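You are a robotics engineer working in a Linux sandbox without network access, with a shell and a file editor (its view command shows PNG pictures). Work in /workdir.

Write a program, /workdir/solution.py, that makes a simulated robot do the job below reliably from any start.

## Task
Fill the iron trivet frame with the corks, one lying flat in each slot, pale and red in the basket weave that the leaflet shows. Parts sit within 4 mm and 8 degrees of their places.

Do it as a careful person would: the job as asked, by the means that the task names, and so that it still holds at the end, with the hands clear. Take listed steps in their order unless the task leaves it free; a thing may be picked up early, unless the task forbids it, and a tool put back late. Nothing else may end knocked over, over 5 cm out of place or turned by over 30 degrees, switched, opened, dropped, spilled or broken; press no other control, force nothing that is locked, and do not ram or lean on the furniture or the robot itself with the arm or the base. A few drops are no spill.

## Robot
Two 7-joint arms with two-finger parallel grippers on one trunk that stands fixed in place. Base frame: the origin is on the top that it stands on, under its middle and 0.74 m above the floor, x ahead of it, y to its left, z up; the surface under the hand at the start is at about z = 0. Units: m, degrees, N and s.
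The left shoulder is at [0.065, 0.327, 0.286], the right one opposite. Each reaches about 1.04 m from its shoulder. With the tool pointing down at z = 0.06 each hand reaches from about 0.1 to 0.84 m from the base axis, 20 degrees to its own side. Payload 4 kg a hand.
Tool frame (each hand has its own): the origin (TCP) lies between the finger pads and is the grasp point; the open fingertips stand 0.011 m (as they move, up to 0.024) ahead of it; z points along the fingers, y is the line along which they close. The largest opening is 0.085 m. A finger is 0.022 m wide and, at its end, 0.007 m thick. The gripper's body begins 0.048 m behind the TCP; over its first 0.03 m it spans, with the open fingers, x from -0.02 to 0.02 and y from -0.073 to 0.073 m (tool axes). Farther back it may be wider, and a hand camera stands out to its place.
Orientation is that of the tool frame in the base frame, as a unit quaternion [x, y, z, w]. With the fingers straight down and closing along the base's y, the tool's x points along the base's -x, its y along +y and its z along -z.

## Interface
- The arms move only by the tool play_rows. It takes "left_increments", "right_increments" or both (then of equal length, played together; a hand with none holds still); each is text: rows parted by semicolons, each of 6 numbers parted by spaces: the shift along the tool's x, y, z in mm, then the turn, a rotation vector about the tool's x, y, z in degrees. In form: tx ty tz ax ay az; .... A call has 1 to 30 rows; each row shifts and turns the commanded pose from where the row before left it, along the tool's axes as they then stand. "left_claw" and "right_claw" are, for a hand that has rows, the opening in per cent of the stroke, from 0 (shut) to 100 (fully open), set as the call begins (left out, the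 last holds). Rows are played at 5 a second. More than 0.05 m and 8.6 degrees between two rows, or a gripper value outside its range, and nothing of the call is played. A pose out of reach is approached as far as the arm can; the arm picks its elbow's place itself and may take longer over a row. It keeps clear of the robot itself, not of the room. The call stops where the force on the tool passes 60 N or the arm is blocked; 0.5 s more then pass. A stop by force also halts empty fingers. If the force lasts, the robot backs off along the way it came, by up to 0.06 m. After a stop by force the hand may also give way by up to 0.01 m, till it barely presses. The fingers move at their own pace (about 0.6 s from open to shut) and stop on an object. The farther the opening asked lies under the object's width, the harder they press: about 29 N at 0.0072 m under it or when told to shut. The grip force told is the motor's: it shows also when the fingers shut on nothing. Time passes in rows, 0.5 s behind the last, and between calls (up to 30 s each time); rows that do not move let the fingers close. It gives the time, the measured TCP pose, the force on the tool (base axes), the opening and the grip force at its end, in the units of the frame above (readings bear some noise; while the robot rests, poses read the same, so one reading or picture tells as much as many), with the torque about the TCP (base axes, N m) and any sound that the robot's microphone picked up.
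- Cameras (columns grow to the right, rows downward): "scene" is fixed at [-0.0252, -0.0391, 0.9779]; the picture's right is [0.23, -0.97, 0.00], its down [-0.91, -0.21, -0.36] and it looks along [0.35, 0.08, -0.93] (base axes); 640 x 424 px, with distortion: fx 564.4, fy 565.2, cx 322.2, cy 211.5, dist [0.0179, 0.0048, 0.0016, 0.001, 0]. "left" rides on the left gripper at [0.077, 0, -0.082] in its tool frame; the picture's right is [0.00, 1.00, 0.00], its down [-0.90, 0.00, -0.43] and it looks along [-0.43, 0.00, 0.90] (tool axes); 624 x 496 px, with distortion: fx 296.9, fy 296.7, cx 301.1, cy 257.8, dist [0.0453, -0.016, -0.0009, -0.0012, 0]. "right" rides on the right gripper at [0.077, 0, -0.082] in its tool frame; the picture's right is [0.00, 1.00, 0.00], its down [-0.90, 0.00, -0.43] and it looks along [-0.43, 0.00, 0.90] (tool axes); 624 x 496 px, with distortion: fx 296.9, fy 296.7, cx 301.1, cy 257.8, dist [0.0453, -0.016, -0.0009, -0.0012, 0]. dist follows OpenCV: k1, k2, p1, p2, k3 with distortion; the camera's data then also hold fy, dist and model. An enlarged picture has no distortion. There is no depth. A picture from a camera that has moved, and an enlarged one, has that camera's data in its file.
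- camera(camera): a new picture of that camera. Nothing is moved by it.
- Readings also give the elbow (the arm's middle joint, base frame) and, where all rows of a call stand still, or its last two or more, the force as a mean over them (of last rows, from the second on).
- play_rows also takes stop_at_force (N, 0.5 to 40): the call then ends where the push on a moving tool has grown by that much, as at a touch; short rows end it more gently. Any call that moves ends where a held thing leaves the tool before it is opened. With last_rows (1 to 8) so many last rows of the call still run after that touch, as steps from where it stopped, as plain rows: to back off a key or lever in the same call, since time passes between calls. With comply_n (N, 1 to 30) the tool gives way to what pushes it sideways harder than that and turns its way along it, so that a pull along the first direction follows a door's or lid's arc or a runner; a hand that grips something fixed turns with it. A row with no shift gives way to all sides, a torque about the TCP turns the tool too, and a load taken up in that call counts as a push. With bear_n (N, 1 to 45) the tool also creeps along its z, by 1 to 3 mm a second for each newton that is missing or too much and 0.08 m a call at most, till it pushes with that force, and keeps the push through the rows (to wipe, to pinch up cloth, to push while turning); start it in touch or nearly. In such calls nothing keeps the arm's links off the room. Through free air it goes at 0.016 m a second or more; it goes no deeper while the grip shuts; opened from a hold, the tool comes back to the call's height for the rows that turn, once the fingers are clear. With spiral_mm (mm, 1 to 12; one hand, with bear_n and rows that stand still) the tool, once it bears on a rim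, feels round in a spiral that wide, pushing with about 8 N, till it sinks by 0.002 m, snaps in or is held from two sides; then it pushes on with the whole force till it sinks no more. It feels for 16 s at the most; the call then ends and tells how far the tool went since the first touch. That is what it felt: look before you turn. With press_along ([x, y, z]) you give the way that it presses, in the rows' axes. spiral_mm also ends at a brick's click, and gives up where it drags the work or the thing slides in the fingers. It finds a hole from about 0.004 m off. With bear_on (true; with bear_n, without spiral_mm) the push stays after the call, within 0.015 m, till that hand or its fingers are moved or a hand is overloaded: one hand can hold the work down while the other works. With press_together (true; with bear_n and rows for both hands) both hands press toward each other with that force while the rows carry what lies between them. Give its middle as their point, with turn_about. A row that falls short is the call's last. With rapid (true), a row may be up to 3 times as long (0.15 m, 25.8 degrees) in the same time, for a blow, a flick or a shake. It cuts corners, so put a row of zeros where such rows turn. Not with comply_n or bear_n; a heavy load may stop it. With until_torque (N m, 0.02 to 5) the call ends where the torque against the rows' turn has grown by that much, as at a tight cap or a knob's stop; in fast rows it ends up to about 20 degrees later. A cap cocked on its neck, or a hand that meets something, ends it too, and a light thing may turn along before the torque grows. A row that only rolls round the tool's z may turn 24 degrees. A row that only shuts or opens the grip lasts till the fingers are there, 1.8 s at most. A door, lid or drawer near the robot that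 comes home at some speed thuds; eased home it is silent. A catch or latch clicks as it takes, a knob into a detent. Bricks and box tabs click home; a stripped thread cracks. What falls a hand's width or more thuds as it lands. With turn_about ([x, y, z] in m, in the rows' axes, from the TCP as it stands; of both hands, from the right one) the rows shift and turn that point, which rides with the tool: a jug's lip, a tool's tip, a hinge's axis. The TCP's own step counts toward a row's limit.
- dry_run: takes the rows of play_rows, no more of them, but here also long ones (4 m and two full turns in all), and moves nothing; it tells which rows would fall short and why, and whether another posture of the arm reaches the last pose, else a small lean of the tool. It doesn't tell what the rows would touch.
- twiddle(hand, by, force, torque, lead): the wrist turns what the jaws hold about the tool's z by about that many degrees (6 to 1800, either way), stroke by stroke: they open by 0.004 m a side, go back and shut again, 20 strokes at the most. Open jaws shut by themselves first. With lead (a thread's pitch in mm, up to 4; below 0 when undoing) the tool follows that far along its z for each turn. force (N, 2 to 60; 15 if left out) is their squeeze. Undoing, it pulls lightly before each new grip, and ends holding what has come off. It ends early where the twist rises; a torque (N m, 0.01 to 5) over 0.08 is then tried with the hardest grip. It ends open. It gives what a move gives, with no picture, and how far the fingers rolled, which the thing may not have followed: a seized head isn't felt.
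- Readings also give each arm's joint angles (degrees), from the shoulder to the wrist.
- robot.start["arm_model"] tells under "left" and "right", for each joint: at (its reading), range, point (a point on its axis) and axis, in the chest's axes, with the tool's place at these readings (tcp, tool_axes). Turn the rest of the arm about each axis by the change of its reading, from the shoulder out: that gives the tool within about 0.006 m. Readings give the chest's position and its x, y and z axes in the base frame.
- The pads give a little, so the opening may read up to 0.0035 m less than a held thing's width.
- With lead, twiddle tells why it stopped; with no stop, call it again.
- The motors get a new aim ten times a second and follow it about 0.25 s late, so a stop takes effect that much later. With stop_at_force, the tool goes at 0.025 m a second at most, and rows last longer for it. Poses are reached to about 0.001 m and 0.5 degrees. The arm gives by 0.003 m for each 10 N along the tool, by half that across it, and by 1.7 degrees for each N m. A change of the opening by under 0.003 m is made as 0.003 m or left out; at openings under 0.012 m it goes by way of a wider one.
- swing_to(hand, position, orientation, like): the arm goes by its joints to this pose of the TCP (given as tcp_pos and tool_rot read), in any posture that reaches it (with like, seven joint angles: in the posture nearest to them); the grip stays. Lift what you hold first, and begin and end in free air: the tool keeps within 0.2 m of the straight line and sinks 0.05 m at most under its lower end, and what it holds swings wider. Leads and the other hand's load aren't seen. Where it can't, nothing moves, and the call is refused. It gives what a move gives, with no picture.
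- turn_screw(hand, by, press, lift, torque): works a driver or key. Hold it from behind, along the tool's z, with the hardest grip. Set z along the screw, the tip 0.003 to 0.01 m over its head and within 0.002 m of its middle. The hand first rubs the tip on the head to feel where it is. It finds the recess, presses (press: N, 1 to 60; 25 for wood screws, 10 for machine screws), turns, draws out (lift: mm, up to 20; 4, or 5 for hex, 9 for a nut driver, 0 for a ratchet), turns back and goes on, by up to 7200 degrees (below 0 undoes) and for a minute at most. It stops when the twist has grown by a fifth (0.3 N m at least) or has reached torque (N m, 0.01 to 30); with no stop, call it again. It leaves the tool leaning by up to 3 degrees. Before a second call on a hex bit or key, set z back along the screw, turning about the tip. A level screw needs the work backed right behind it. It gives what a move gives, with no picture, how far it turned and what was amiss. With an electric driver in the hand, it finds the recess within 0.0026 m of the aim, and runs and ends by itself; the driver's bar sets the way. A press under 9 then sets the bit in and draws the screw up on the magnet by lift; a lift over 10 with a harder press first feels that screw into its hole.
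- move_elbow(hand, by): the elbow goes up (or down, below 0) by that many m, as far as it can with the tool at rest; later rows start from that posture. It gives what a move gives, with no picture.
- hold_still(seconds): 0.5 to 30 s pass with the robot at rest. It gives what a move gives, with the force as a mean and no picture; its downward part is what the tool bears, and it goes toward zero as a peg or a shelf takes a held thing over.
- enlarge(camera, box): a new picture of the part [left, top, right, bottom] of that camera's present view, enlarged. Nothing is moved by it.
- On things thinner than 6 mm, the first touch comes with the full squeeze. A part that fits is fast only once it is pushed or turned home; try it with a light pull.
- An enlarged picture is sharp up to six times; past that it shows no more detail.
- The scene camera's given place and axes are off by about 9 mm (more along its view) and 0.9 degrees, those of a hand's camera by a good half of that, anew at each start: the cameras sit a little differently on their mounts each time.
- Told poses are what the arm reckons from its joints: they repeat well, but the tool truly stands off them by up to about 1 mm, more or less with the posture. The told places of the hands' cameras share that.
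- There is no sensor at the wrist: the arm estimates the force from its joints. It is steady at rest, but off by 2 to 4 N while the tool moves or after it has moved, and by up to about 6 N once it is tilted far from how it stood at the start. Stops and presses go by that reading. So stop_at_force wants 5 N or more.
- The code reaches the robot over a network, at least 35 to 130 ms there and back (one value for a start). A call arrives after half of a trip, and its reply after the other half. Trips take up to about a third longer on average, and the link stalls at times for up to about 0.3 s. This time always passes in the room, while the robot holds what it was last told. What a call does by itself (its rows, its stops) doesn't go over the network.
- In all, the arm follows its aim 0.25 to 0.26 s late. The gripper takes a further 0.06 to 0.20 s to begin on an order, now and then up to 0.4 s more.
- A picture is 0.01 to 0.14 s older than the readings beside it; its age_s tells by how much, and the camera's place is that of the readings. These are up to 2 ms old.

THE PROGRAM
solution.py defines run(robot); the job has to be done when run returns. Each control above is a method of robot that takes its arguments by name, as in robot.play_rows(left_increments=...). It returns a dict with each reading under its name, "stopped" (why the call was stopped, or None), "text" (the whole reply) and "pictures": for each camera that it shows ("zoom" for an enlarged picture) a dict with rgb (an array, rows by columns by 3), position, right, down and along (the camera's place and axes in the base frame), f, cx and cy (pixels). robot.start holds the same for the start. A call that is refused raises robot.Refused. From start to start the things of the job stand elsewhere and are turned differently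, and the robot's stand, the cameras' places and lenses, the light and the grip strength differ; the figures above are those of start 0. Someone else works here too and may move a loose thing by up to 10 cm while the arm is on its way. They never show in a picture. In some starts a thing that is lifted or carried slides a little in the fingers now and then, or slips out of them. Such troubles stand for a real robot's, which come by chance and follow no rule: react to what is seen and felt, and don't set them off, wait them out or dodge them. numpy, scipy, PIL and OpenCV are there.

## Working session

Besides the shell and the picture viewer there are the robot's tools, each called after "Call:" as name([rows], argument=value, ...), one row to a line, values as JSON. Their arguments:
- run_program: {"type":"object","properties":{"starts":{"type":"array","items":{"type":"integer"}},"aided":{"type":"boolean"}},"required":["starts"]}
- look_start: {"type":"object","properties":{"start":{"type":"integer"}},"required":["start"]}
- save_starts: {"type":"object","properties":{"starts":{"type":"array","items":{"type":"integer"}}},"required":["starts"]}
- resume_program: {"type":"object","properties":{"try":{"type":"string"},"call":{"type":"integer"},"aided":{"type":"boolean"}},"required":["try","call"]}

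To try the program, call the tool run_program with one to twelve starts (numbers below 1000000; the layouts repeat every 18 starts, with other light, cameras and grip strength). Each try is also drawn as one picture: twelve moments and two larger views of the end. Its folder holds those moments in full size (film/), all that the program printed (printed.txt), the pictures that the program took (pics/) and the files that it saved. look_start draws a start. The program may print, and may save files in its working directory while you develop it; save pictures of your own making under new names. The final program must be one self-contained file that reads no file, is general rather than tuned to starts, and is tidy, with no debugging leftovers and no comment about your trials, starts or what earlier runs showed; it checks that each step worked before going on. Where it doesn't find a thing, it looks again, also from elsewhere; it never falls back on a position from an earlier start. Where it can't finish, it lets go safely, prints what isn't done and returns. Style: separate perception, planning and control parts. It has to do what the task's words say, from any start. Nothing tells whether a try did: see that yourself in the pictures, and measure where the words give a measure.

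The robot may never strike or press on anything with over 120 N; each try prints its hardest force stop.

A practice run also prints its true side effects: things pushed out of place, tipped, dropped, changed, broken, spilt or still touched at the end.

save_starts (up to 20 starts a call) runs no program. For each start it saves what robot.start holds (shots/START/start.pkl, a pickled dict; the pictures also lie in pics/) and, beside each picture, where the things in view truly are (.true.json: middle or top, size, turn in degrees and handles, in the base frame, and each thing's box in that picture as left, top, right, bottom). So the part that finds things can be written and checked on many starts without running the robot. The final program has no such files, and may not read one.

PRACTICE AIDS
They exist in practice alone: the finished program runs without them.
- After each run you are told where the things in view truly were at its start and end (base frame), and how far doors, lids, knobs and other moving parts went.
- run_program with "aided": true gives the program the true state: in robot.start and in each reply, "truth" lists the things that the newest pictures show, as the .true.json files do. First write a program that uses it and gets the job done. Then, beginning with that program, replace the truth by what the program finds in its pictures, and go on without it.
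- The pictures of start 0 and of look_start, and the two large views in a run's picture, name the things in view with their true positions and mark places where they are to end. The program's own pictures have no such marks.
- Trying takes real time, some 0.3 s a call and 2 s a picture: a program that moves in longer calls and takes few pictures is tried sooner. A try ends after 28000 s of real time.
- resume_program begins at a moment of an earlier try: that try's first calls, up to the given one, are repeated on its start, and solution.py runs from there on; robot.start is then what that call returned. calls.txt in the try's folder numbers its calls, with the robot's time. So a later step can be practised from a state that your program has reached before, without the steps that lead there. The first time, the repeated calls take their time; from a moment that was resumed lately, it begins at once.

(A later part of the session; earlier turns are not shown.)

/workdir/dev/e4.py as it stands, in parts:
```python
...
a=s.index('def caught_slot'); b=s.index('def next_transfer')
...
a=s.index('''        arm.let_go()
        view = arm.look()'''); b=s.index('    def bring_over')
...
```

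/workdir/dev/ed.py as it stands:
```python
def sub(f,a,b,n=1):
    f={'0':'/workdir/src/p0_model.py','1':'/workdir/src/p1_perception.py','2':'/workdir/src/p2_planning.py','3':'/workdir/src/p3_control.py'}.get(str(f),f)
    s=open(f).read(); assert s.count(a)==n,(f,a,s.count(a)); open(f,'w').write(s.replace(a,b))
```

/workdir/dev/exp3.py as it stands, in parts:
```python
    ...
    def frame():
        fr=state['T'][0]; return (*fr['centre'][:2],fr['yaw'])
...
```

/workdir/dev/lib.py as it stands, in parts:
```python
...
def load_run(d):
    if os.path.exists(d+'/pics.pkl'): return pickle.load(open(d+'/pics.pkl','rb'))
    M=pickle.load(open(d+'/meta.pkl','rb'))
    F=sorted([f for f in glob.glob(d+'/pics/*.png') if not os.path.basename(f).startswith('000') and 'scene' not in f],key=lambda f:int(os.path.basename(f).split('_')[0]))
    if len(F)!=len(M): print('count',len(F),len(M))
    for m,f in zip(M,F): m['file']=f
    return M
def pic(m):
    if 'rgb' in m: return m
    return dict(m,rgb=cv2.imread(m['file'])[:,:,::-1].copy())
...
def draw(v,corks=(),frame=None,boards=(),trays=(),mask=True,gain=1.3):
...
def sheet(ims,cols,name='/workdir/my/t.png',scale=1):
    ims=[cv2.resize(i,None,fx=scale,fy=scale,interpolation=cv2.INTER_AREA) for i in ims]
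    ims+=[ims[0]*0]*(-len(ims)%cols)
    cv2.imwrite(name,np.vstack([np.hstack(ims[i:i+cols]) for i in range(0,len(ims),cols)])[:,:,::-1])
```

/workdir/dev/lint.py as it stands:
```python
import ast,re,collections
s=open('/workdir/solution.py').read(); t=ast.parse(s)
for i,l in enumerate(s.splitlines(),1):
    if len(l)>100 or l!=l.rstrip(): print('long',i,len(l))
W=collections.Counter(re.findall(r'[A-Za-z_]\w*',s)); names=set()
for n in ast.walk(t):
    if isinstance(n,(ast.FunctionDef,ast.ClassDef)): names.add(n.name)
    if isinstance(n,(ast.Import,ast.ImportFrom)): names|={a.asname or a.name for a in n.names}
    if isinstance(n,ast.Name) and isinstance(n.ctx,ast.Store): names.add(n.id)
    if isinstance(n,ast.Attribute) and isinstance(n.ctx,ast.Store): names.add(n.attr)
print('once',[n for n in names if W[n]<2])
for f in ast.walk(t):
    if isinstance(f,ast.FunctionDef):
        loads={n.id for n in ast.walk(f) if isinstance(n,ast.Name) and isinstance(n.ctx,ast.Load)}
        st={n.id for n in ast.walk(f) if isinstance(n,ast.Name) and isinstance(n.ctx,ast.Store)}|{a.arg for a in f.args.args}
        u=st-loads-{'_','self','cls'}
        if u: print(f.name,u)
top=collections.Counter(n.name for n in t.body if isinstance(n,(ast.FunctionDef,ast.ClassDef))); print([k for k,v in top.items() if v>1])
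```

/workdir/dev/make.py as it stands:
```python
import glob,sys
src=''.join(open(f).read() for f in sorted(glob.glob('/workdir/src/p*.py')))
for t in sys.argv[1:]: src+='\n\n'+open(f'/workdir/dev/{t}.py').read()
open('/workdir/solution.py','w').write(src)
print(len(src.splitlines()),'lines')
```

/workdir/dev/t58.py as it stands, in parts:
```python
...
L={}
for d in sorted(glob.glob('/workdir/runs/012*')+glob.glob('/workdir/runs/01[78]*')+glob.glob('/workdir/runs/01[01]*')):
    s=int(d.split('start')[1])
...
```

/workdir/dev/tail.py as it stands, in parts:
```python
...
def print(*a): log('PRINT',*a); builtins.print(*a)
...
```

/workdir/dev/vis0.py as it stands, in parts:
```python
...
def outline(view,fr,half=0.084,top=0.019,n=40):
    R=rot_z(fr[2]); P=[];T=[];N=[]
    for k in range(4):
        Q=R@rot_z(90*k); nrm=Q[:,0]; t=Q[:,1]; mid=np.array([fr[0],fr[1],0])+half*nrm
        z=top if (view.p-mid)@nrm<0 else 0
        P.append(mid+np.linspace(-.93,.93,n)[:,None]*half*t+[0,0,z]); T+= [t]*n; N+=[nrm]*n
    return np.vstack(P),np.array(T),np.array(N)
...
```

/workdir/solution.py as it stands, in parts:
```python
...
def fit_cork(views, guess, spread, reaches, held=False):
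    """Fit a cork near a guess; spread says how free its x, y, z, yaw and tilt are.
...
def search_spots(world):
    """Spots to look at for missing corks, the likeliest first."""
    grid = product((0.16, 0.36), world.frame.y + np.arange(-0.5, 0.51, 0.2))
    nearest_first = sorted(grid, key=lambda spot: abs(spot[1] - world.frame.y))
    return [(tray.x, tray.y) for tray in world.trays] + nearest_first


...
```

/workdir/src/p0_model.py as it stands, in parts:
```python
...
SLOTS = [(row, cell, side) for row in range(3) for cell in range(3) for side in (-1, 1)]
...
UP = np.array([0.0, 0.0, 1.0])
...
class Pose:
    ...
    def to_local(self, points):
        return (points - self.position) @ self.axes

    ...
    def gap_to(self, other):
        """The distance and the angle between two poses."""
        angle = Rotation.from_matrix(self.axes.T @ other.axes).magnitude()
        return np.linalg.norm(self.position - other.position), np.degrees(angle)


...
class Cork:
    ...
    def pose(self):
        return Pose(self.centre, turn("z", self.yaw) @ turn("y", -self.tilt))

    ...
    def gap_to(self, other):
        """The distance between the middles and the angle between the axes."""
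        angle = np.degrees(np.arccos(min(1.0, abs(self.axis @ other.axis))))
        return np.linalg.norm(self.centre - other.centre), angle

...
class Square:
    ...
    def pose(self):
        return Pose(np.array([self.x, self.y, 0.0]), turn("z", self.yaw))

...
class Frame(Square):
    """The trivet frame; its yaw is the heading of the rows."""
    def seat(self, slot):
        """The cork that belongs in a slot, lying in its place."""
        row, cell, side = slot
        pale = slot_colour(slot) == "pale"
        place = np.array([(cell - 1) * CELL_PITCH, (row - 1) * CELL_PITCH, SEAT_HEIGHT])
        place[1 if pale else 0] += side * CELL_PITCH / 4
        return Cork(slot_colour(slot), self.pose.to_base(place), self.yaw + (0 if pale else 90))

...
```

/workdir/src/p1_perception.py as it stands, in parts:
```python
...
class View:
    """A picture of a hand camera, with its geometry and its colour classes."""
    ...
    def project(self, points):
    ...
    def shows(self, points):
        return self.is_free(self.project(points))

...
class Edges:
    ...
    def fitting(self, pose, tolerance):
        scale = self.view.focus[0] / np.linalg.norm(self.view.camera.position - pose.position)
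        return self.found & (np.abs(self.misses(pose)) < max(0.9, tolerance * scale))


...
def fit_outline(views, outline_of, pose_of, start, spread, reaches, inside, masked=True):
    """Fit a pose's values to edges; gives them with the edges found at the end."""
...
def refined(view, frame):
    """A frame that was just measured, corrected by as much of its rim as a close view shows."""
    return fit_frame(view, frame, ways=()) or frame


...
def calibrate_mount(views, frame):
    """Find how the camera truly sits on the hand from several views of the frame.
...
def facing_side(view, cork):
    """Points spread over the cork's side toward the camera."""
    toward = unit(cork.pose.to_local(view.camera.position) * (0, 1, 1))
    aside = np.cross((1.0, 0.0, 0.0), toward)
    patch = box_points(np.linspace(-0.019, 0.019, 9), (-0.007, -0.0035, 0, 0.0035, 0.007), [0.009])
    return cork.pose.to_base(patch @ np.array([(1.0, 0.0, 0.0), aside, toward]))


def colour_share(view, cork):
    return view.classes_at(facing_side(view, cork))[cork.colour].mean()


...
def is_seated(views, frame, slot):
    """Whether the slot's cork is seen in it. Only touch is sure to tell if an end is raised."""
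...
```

View /workdir/runs/019_start302/film.png

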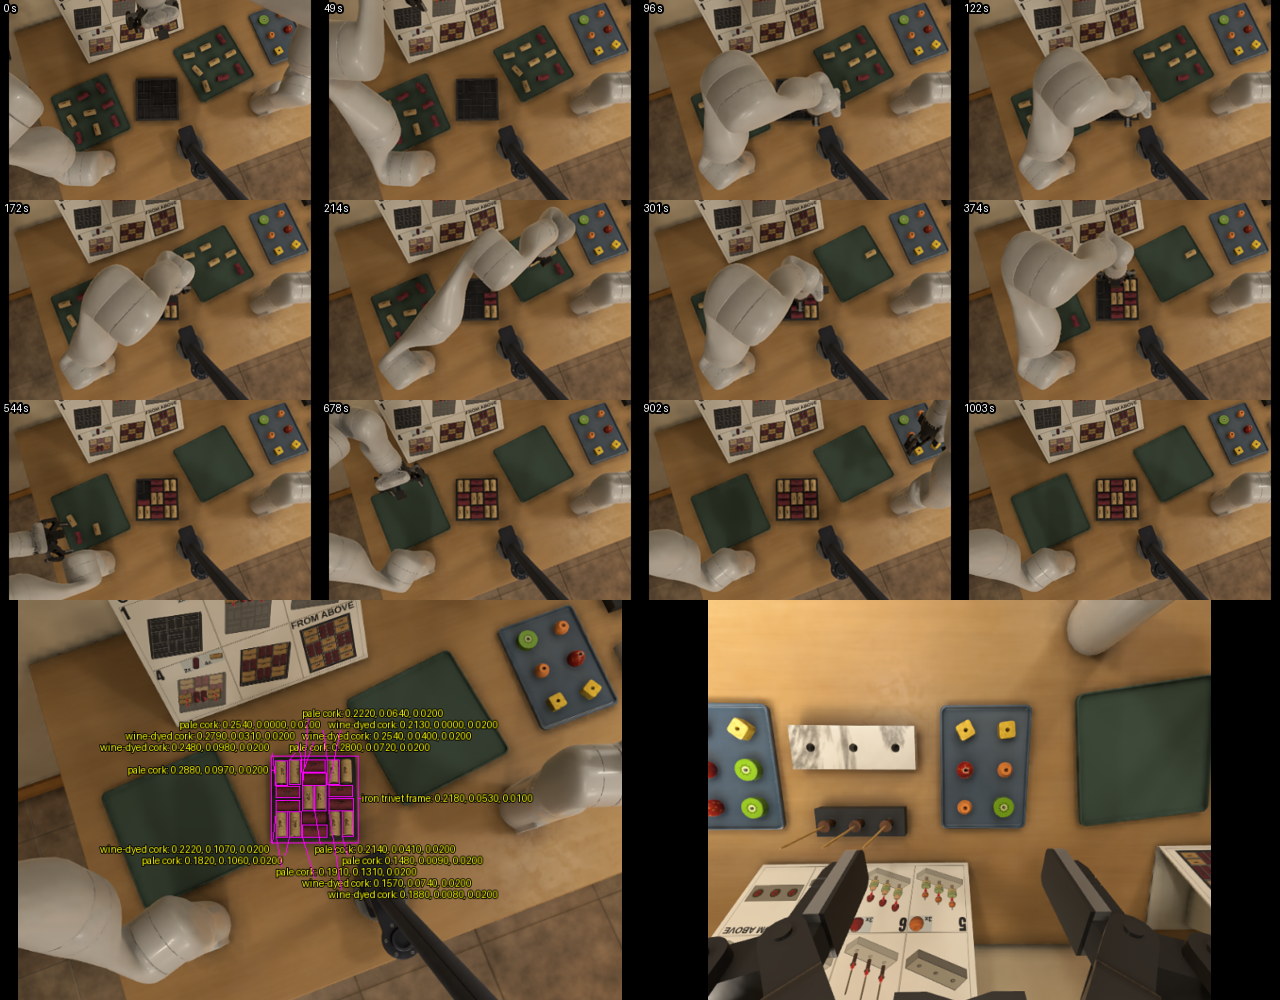

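```bash
cd /workdir && cat runs/019_start302/pics/416_left.json; echo; ls runs/019_start302/pics/*.png | head -16 | xargs -n1 basename | tr '\n' ' '; awk '$1>=340 && $1<=470 {printf "%s:%s:%s ", $1,$2,substr($4,1,4)}' runs/019_start302/calls.txt
```

```text
{"position": [0.2555, 0.0007, 0.1578], "right": [-0.9449, 0.3273, 0.0022], "down": [0.2963, 0.8522, 0.4312], "along": [0.1393, 0.4081, -0.9023], "f": 296.9, "cx": 301.1, "cy": 257.8, "fy": 296.7, "dist": [0.0453, -0.016, -0.0009, -0.0012, 0], "model": "radial", "age_s": 0.023}
000_left.png 000_right.png 000_scene.png 006_left.png 009_right.png 015_left.png 019_left.png 023_left.png 027_left.png 030_left.png 034_left.png 037_left.png 041_left.png 050_left.png 052_left.png 060_left.png 340:526.7:play 341:526.8:came 342:528.4:swin 343:529.4:play 344:529.5:came 345:544.4:swin 346:545.6:play 347:545.9:came 348:547.5:play 349:549.9:play 350:551.8:play 351:553.2:play 352:553.3:dry_ 353:557.3:play 354:557.4:came 355:559.0:play 356:559.1:came 357:560.5:play 358:561.9:play 359:562.9:play 360:564.1:play 361:566.1:play 362:567.3:play 363:567.4:came 364:569.4:swin 365:570.4:play 366:570.5:came 367:571.8:play 368:574.2:play 369:576.1:play 370:577.4:play 371:578.4:play 372:585.9:swin 373:587.5:swin 374:588.7:play 375:588.8:came 376:590.6:play 377:590.7:came 378:592.1:play 379:593.3:play 380:594.3:play 381:595.7:play 382:597.5:play 383:598.6:play 384:598.7:came 385:605.5:swin 386:606.7:play 387:606.8:came 388:608.0:play 389:610.4:play 390:612.3:play 391:613.5:play 392:614.7:play 393:621.3:swin 394:622.3:play 395:622.5:came 396:624.3:play 397:624.4:came 398:625.8:play 399:627.0:play 400:628.0:play 401:629.3:play 402:631.1:play 403:632.8:play 404:632.9:came 405:644.0:swin 406:645.2:play 407:645.3:came 408:648.6:swin 409:649.6:play 410:649.7:came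 411:652.3:swin 412:653.3:play 413:653.4:came 414:659.5:swin 415:660.5:play 416:660.6:came 417:675.7:swin 418:676.7:play 419:676.8:came 420:678.2:swin 421:679.2:play 422:679.3:came 423:687.6:swin 424:688.6:play 425:688.7:came 426:690.5:swin 427:691.5:play 428:691.6:came 429:693.0:swin 430:694.0:play 431:694.1:came 432:712.4:swin 433:713.4:play 434:713.4:came 435:714.7:swin 436:715.6:play 437:715.8:came 438:717.8:swin 439:718.8:play 440:718.9:came 441:742.9:swin 442:743.9:play 443:743.9:came 444:746.6:swin 445:747.6:play 446:747.7:came 447:750.2:swin 448:751.2:play 449:751.3:came 450:761.2:swin 451:762.2:play 452:762.3:came 453:763.7:swin 454:764.8:play 455:764.9:came 456:766.4:swin 457:767.4:play 458:767.5:came 459:775.0:swin 460:776.0:play 461:776.0:came 462:777.7:swin 463:778.6:play 464:778.7:came 465:780.3:swin 466:781.2:play 467:781.3:came 468:783.4:swin 469:784.4:play 470:784.5:came 
```

```bash
cd /workdir/dev && cat >> lib.py <<'E'
def raw_pics(d):
    out=[]
    for f in sorted(glob.glob(d+'/pics/*.png'),key=lambda f:int(os.path.basename(f).split('_')[0])):
        n,h=os.path.basename(f)[:-4].split('_')
        if int(n)>0 and h!='scene': out.append(dict(json.load(open(f[:-4]+'.json')),file=f,n=int(n),hand=h))
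    return out
E
cat > t59.py <<'E'
from lib import *
P=raw_pics('/workdir/runs/019_start302'); print([p['n'] for p in P if 280<p['n']<400])
cal=[View(pic(p),0.085) for p in P if p['n'] in (27,30,34,37)]
for k in range(3,8):
    cal=[View(pic(p),0.085) for p in P[k:k+4]]; r=calibrate_mount(cal,Frame(.218,.053,71))
    if r: break
print(k,r); mount,fr=r; tone=np.mean([v.table_tone for v in cal],0); pickle.dump((mount,fr,tone),open('c302.pkl','wb'))
ims=[]
for p in P:
  if 285<p['n']<340:
    v=View(pic(p),0.059,mount,tone); im=draw(v,mask=False); cv2.putText(im,str(p['n']),(10,40),0,1.3,(255,255,255),2); ims.append(im)
sheet(ims,4,scale=0.6)
E
python3 t59.py
```

```text
[283, 285, 292, 295, 303, 305, 312, 315, 323, 325, 332, 336, 344, 346, 354, 358, 361, 364, 368, 373, 377, 380, 383, 387, 394, 396]
3 (array([-0.01, -0.  , -0.  , -0.03,  0.07, -0.54]), Frame(x=np.float64(0.21869727148452808), y=np.float64(0.0523686861269254), yaw=np.float64(70.85319804072181)))
```

View /workdir/my/t.png

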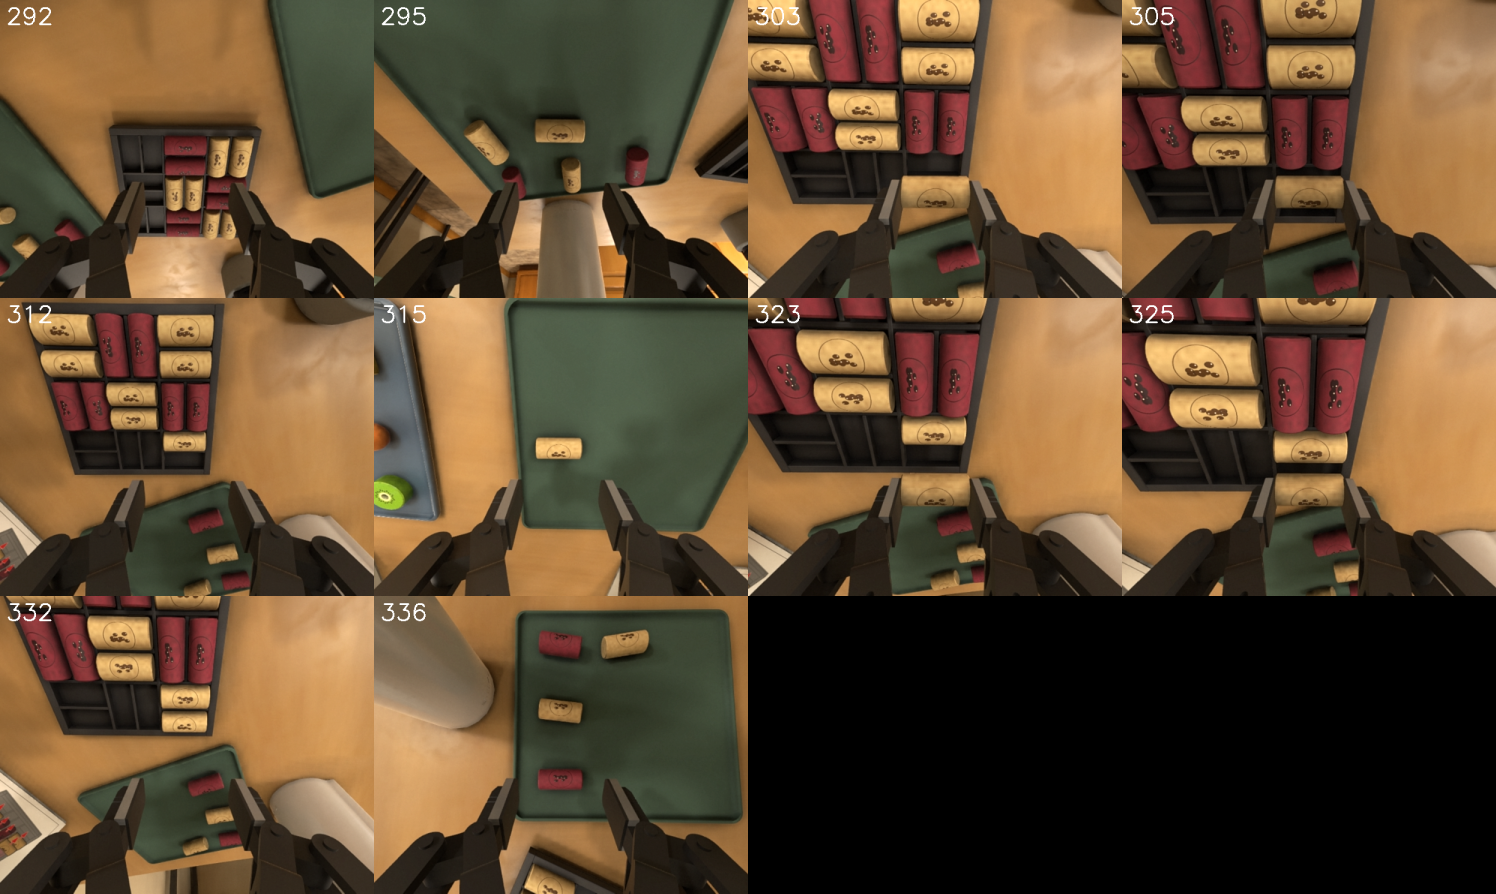

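```bash
cd /workdir/dev && cat > t60.py <<'E'
from lib import *
P={p['n']:p for p in raw_pics('/workdir/runs/019_start302')}; mount,fr,tone=pickle.load(open('c302.pkl','rb'))
ims=[]
for n in (354,368,373,358):
    v=View(pic(P[n]),0.059 if n in (354,373) else 0.085,mount,tone); f=refined(v,fr); seat=f.seat((2,1,-1)); print(n,(f.pose.position-fr.pose.position)*1e3,is_seated([v],f,(2,1,-1)))
    for reach in (0.0013,0.0025):
        spread=(0.002,0.002,0.0003,3.0,0.1); start=np.r_[seat.centre,seat.yaw,0]
        val,(e,)=fit_outline([v],cork_outline,lambda x:Cork('red',x[:3],x[3],x[4]).pose,start,spread,(reach,0.0013,0.0008),'red')
        c=Cork('red',val[:3],val[3],val[4]); ok=e.fitting(c.pose,0.0006)
        print('  ',seat.pose.to_local(c.centre)*1e3,c.gap_to(seat)[1],[ok[e.outline.sides==s].mean() for s in range(4)],colour_share(v,c),ok.sum()/52)
    u=v.project(seat.centre).astype(int); x0,y0=u[0]-75,u[1]-60
    im=cv2.resize(np.clip(v.rgb*1.4,0,255).astype(np.uint8)[y0:y0+120,x0:x0+150],None,fx=4,fy=4,interpolation=cv2.INTER_CUBIC)
    for q,o in zip(e.pixels,ok): cv2.circle(im,tuple(int(k) for k in (q-(x0,y0)+.5)*4),2,(0,255,0) if o else (255,255,0),-1)
    ims.append(im)
sheet(ims,2)
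E
python3 t60.py
```

```text
354 [1.01 1.16 0.  ] False
   [-0.01  1.23  0.02] 0.18599630019218324 [np.float64(0.375), np.float64(0.25), np.float64(0.0), np.float64(0.0)] 0.7111111111111111 0.19230769230769232
   [1.56 1.38 0.04] 0.2259613302982432 [np.float64(0.375), np.float64(0.125), np.float64(0.0), np.float64(0.2)] 0.6444444444444445 0.19230769230769232
368 [0.67 1.31 0.  ] False
   [-0.14 -0.52 -0.01] 0.042098304321784664 [np.float64(0.25), np.float64(0.1875), np.float64(0.1), np.float64(0.1)] 0.8888888888888888 0.17307692307692307
   [0.09 1.76 0.03] 0.5038821765003543 [np.float64(0.3125), np.float64(0.6875), np.float64(0.1), np.float64(0.0)] 0.9333333333333333 0.3269230769230769
373 [0.86 1.16 0.  ] False
   [ 1.09 -0.73  0.01] 1.2960490151011619 [np.float64(0.1875), np.float64(0.1875), np.float64(0.1), np.float64(0.2)] 0.6666666666666666 0.17307692307692307
   [0.94 0.92 0.02] 0.14473376889301706 [np.float64(0.3125), np.float64(0.0625), np.float64(0.0), np.float64(0.1)] 0.6222222222222222 0.1346153846153846
358 [-0.92  0.16  0.  ] True
   [-0.21  1.09 -0.01] 0.3014329854933845 [np.float64(0.0625), np.float64(0.75), np.float64(0.9), np.float64(1.0)] 0.8666666666666667 0.6153846153846154
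   [-0.22  1.19 -0.01] 0.39734502715799064 [np.float64(0.125), np.float64(0.75), np.float64(0.9), np.float64(1.0)] 0.8666666666666667 0.6346153846153846
```

View /workdir/my/t.png

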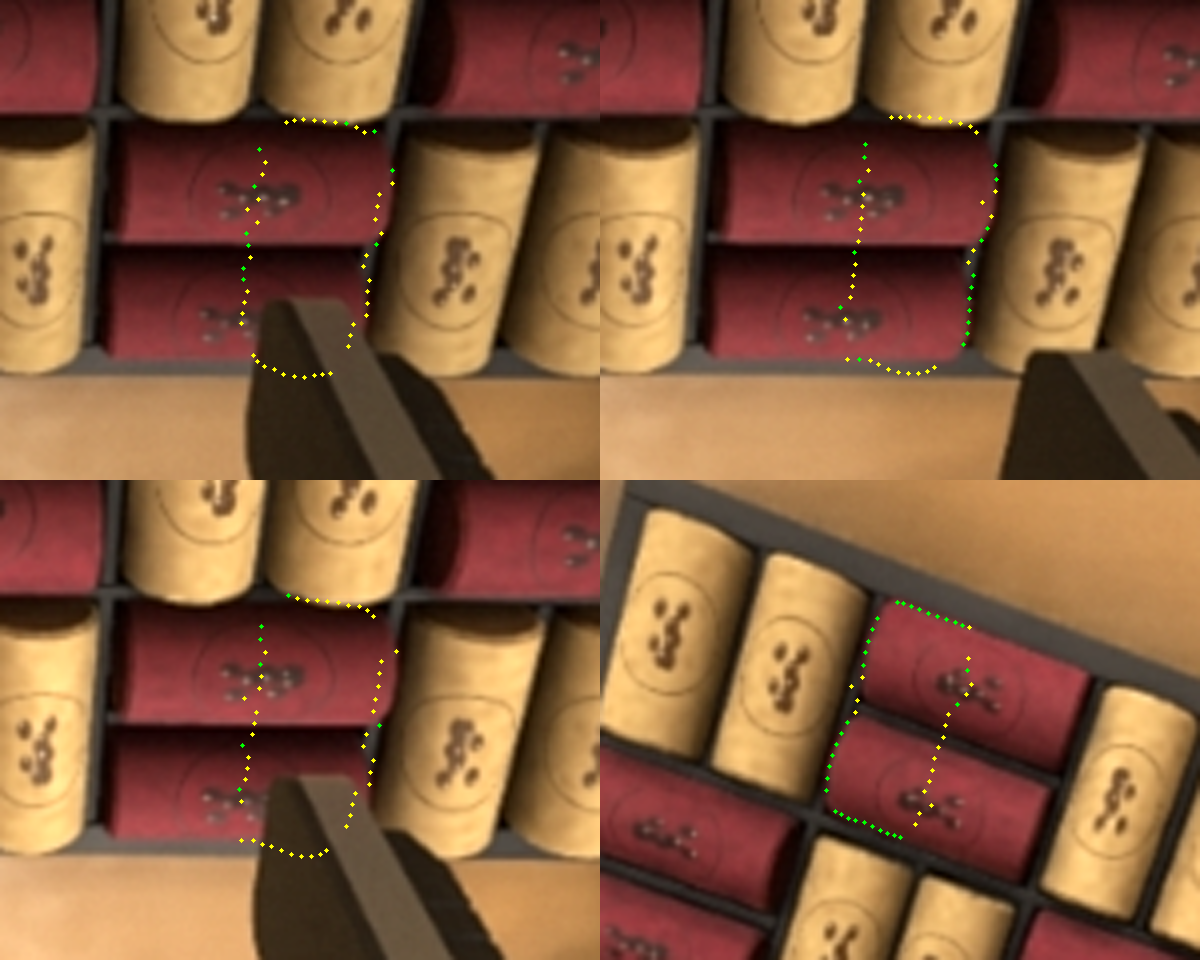

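```bash
cd /workdir/dev && cat > t60.py <<'E'
from lib import *
P={p['n']:p for p in raw_pics('/workdir/runs/019_start302')}; mount,fr,tone=pickle.load(open('c302.pkl','rb')); fr=Frame(fr.x,fr.y,fr.yaw-90)
for n in P:
    if 280<n<400:
        v=View(pic(P[n]),0.059,mount,tone); f=refined(v,fr); print(n,''.join('1' if is_seated([v],f,s) else '0' for s in SLOTS),np.round(v.tool.position*1e3))
E
python3 t60.py
```

```text
283 000000101100000000 [280.  33.  80.]
285 000000001110000000 [280.  32.  60.]
292 000000100111000000 [280.  32. 126.]
295 000000000000000000 [266. 316. 105.]
303 111101111111000000 [183. 108.  76.]
305 111100111110000000 [182. 107.  54.]
312 111111111111100000 [182. 108. 127.]
315 000000000000000000 [ 290. -289.  107.]
323 000000111110100000 [189. 130.  75.]
325 000000111100100000 [190. 129.  54.]
332 000000111111110000 [192. 136. 128.]
336 000000000000000000 [193. 226. 103.]
344 001101000111000000 [223. 107.  75.]
346 001001001111000000 [223. 106.  60.]
354 100111111111110000 [223. 107. 127.]
358 111111111111111000 [262. 109. 201.]
361 111111111111111000 [347.  54. 200.]
364 111111111111111000 [262.  -1. 201.]
368 100111111111111000 [224. 107. 127.]
373 100111111111111000 [224. 107. 127.]
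377 111111111111111000 [193. 119. 200.]
380 111111011111111000 [283. 165. 201.]
383 111111111111111000 [288.  64. 200.]
387 000000000000000000 [184. 404. 103.]
394 111110111100111000 [251.  97.  76.]
396 011100111100111000 [251.  98.  62.]
```

```bash
cd /workdir/dev && cat > t60.py <<'E'
from lib import *
P={p['n']:p for p in raw_pics('/workdir/runs/019_start302')}; mount,fr,tone=pickle.load(open('c302.pkl','rb')); fr=Frame(fr.x,fr.y,fr.yaw-90)
ims=[]
for n in (354,368,373,358):
    v=View(pic(P[n]),0.059 if n in (354,373) else 0.085,mount,tone); f=refined(v,fr); seat=f.seat((2,1,-1)); print(n,(f.pose.position-fr.pose.position)*1e3,is_seated([v],f,(2,1,-1)))
    for reach in (0.0013,0.0025):
        spread=(0.002,0.002,0.0003,3.0,0.1); start=np.r_[seat.centre,seat.yaw,0]
        val,(e,)=fit_outline([v],cork_outline,lambda x:Cork('red',x[:3],x[3],x[4]).pose,start,spread,(reach,0.0013,0.0008),'red')
        c=Cork('red',val[:3],val[3],val[4]); ok=e.fitting(c.pose,0.0006)
        print('  ',seat.pose.to_local(c.centre)*1e3,'%.1f'%c.gap_to(seat)[1],np.array([ok[e.outline.sides==s].mean() for s in range(4)]),colour_share(v,c),ok.sum()/52)
    u=v.project(seat.centre).astype(int); x0,y0=u[0]-75,u[1]-50
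    im=cv2.resize(np.clip(v.rgb*1.4,0,255).astype(np.uint8)[y0:y0+100,x0:x0+150],None,fx=4,fy=4,interpolation=cv2.INTER_CUBIC)
    for q,o in zip(e.pixels,ok): cv2.circle(im,tuple(int(k) for k in (q-(x0,y0)+.5)*4),2,(0,255,0) if o else (255,255,0),-1)
    ims.append(im)
sheet(ims,2)
E
python3 t60.py
```

```text
354 [1.01 1.16 0.  ] False
   [-0.09 -0.46  0.02] 0.4 [1.  0.  0.3 1. ] 1.0 0.5576923076923077
   [-0.11 -0.42  0.03] 0.6 [1.  0.  0.3 1. ] 1.0 0.5576923076923077
368 [0.67 1.31 0.  ] True
   [ 0.07 -0.52  0.04] 0.5 [1.  0.  0.6 1. ] 1.0 0.6153846153846154
   [ 0.06 -0.53  0.04] 0.5 [1.  0.  0.6 1. ] 1.0 0.6153846153846154
373 [0.86 1.16 0.  ] True
   [-0.01 -0.48  0.01] 0.4 [1.  0.  0.4 1. ] 1.0 0.5769230769230769
   [-0.01 -0.46  0.02] 0.4 [1.  0.  0.4 1. ] 1.0 0.5769230769230769
358 [-0.92  0.16  0.  ] True
   [-0.32  0.75 -0.04] 0.1 [1. 1. 1. 1.] 1.0 1.0
   [-0.32  0.75 -0.04] 0.1 [1. 1. 1. 1.] 1.0 1.0
```

View /workdir/my/t.png

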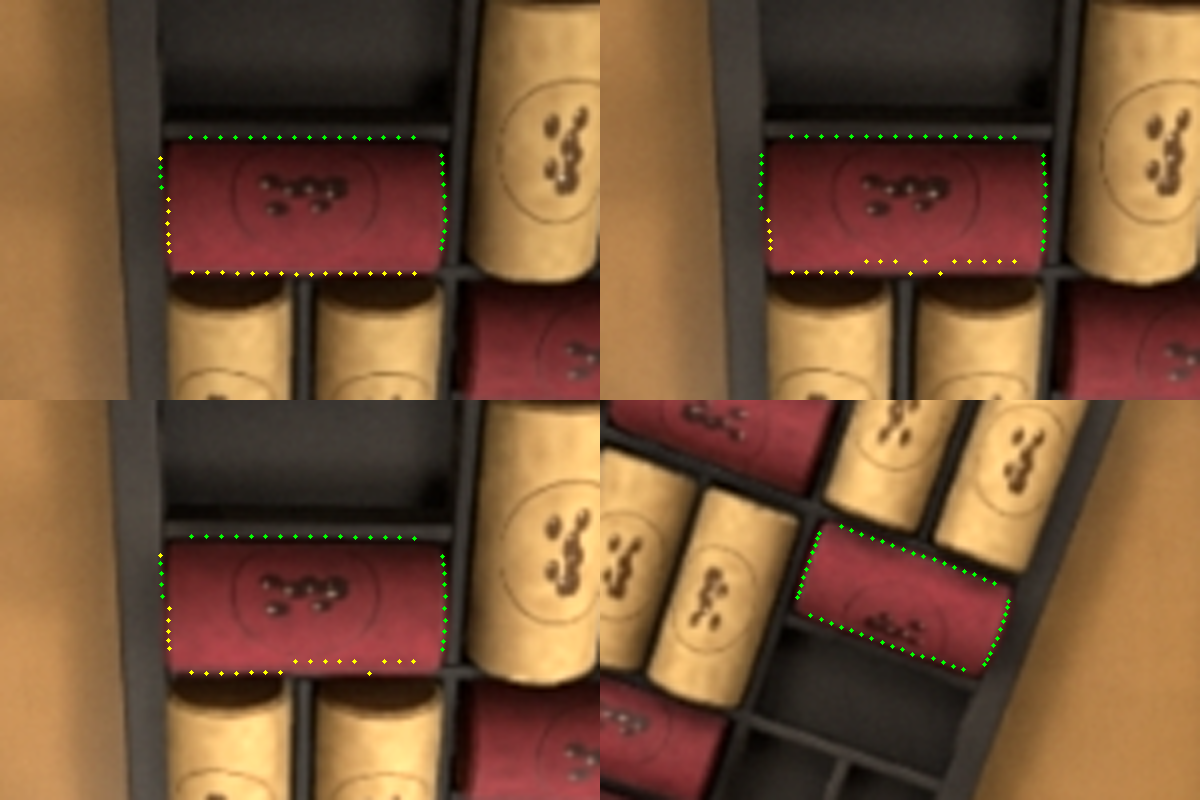

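```bash
cd /workdir/dev && cat > t61.py <<'E'
from lib import *
from multiprocessing import Pool
runs=sorted(glob.glob('/workdir/runs/01[78]*')+glob.glob('/workdir/runs/012*'))
def one(d):
    M=load_run(d); out=[]; fin=[]
    for i,m in enumerate(M):
        if m['mount'] is None: continue
        close='settle<' in m['tag'] or m['tag'].startswith('seat<') or 'check_seat' in m['tag']
        if close and m['load'] is None:
            v=View(pic(m),m['width'],m['mount'],m['tone']); f=refined(v,Frame(*m['frame']))
            tip=v.tool.position; ax=v.tool.axes[:,2]; p=tip-0.07*UP+ax*0.03
            s=min(SLOTS,key=lambda s:np.linalg.norm((f.seat(s).centre-p)[:2]))
            out.append((1,colour_share(v,f.seat(s)),is_seated([v],f,s),i))
            k=SLOTS.index(s)
            if k<17 and k%2==0 and SLOTS[k+1] not in m['filled'] and v.shows(facing_side(v,f.seat(SLOTS[k+1]))).all(): out.append((0,colour_share(v,f.seat(SLOTS[k+1])),0,i))
    ms=M[-3:]
    if len(ms[0]['filled'])==18:
        vs=[View(pic(m),m['width'],m['mount'],m['tone']) for m in ms]; f=Frame(*ms[-1]['frame'])
        fin=[np.median([colour_share(v,f.seat(s)) for v in vs]) for s in SLOTS]
    return np.array(out),fin
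with Pool(2) as p: R=p.map(one,runs)
A=np.concatenate([r[0] for r in R if len(r[0])]); a,b=A[A[:,0]==1],A[A[:,0]==0]
print(len(a),np.sort(a[:,1])[:10],'strict fails',(a[:,2]==0).sum()); print(len(b),np.sort(b[:,1])[-10:]); print(np.sort(np.concatenate([r[1] for r in R]))[:8])
for d,r in zip(runs,R):
    if len(r[0]): print(*[(d[-12:],x) for x in r[0] if (x[0]==1)!=(x[1]>0.6)],end='')
E
python3 t61.py
```

```text
470 [0.8  0.93 0.93 0.93 0.96 0.96 0.96 0.96 0.96 0.96] strict fails 2
232 [0. 0. 0. 0. 0. 0. 0. 0. 0. 0.]
[0.89 0.89 0.91 0.93 0.93 0.96 0.96 0.96]
```

```bash
cd /workdir/dev && cat > e8.py <<'E'
from ed import sub
sub(1,'''    """Whether the slot's cork is seen in it. Only touch is sure to tell if an end is raised."""
    seat = frame.seat(slot)
    height, tilt, most_turned = (0.003, 4.0, 8) if len(views) > 1 else (0.0003, 0.1, 3)
    for reach in (0.0013, 0.0025):
        cork = fit_cork(views, seat, (0.002, 0.002, height, 3.0, tilt), (reach, 0.0013, 0.0008))
        in_place = np.abs(seat.pose.to_local(cork.centre)).max() < 0.0026
        if cork.support > 0.55 and in_place and cork.gap_to(seat)[1] < most_turned:
            return True
    return False
''','''    """Whether the slot's cork is seen in it. Only touch is sure to tell if an end is raised."""
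    seat = frame.seat(slot)
    for reach in (0.0013, 0.0025):
        cork = fit_cork(views, seat, (0.002, 0.002, 0.003, 3.0, 4.0), (reach, 0.0013, 0.0008))
        in_place = np.abs(seat.pose.to_local(cork.centre)).max() < 0.0026
        if cork.support > 0.55 and in_place and cork.gap_to(seat)[1] < 8:
            return True
    return False


def has_its_colour(views, frame, slot):
    """Whether a slot shows its cork's colour: enough where nothing was felt to stand proud."""
    return np.median([colour_share(view, frame.seat(slot)) for view in views]) > 0.7
''')
sub(3,'''is_seated([view], refined(view, frame), slot)''','''has_its_colour([view], refined(view, frame), slot)''')
sub(3,'''        world.filled = {slot for slot in trusted if is_seated(views, frame, slot)}
''','''        world.filled = {slot for slot in trusted if is_seated(views, frame, slot)}
        if len(world.felt) == len(SLOTS):
            world.filled |= {slot for slot in SLOTS if has_its_colour(views, frame, slot)}
''')
sub(3,'''        spots = search_spots(self.world)
        if self.spots_searched >= len(spots):
            return False
        self.spots_searched += 1
        self.frame_in_doubt = bool(self.world.covered) and self.spots_searched <= 2
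''','''        world, spots = self.world, search_spots(self.world)
        if self.spots_searched >= len(spots):
            return False
        self.spots_searched += 1
        if self.spots_searched <= 2 and (world.covered or world.filled - world.felt):
            world.doubts.clear()
            self.frame_in_doubt = True
''')
E
python3 e8.py; cd ..; python3 dev/make.py; python3 dev/lint.py; grep -n "def inspect_frame" -A22 solution.py
```

```text
1995 lines
once []
[]
1645:    def inspect_frame(self):
1646-        """See from three places how each slot is, and which corks lie on and around the frame."""
1647-        world, before = self.world, self.world.frame
1648-        views = self._stereo_views((before.x, before.y))
1649-        if not views or not all([self.locate_frame(view) for view in views]):
1650-            self._find_frame_again()
1651-            raise Setback("the frame is not where it was")
1652-        frame = world.frame
1653-        if np.hypot(frame.x - before.x, frame.y - before.y) > 0.03:
1654-            raise Setback("the frame has been moved")
1655-        trusted = [slot for slot in SLOTS if world.doubts[slot] < MOST_DOUBTS]
1656-        world.filled = {slot for slot in trusted if is_seated(views, frame, slot)}
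1657-        if len(world.felt) == len(SLOTS):
1658-            world.filled |= {slot for slot in SLOTS if has_its_colour(views, frame, slot)}
1659-        world.loose = [cork for cork in world.loose if not world.is_on_frame(cork)]
1660-        empty = {slot for slot in SLOTS if all(is_empty(view, frame, slot) for view in views)}
1661-        world.covered = set(SLOTS) - world.filled - empty
1662-        if len(world.filled) < len(SLOTS):
1663-            self._note_corks_in_depth(views, (frame.x, frame.y))
1664-        world.felt &= world.filled
1665-
1666-    def examine(self, spot):
1667-        """See from three places which corks lie around a spot."""
```

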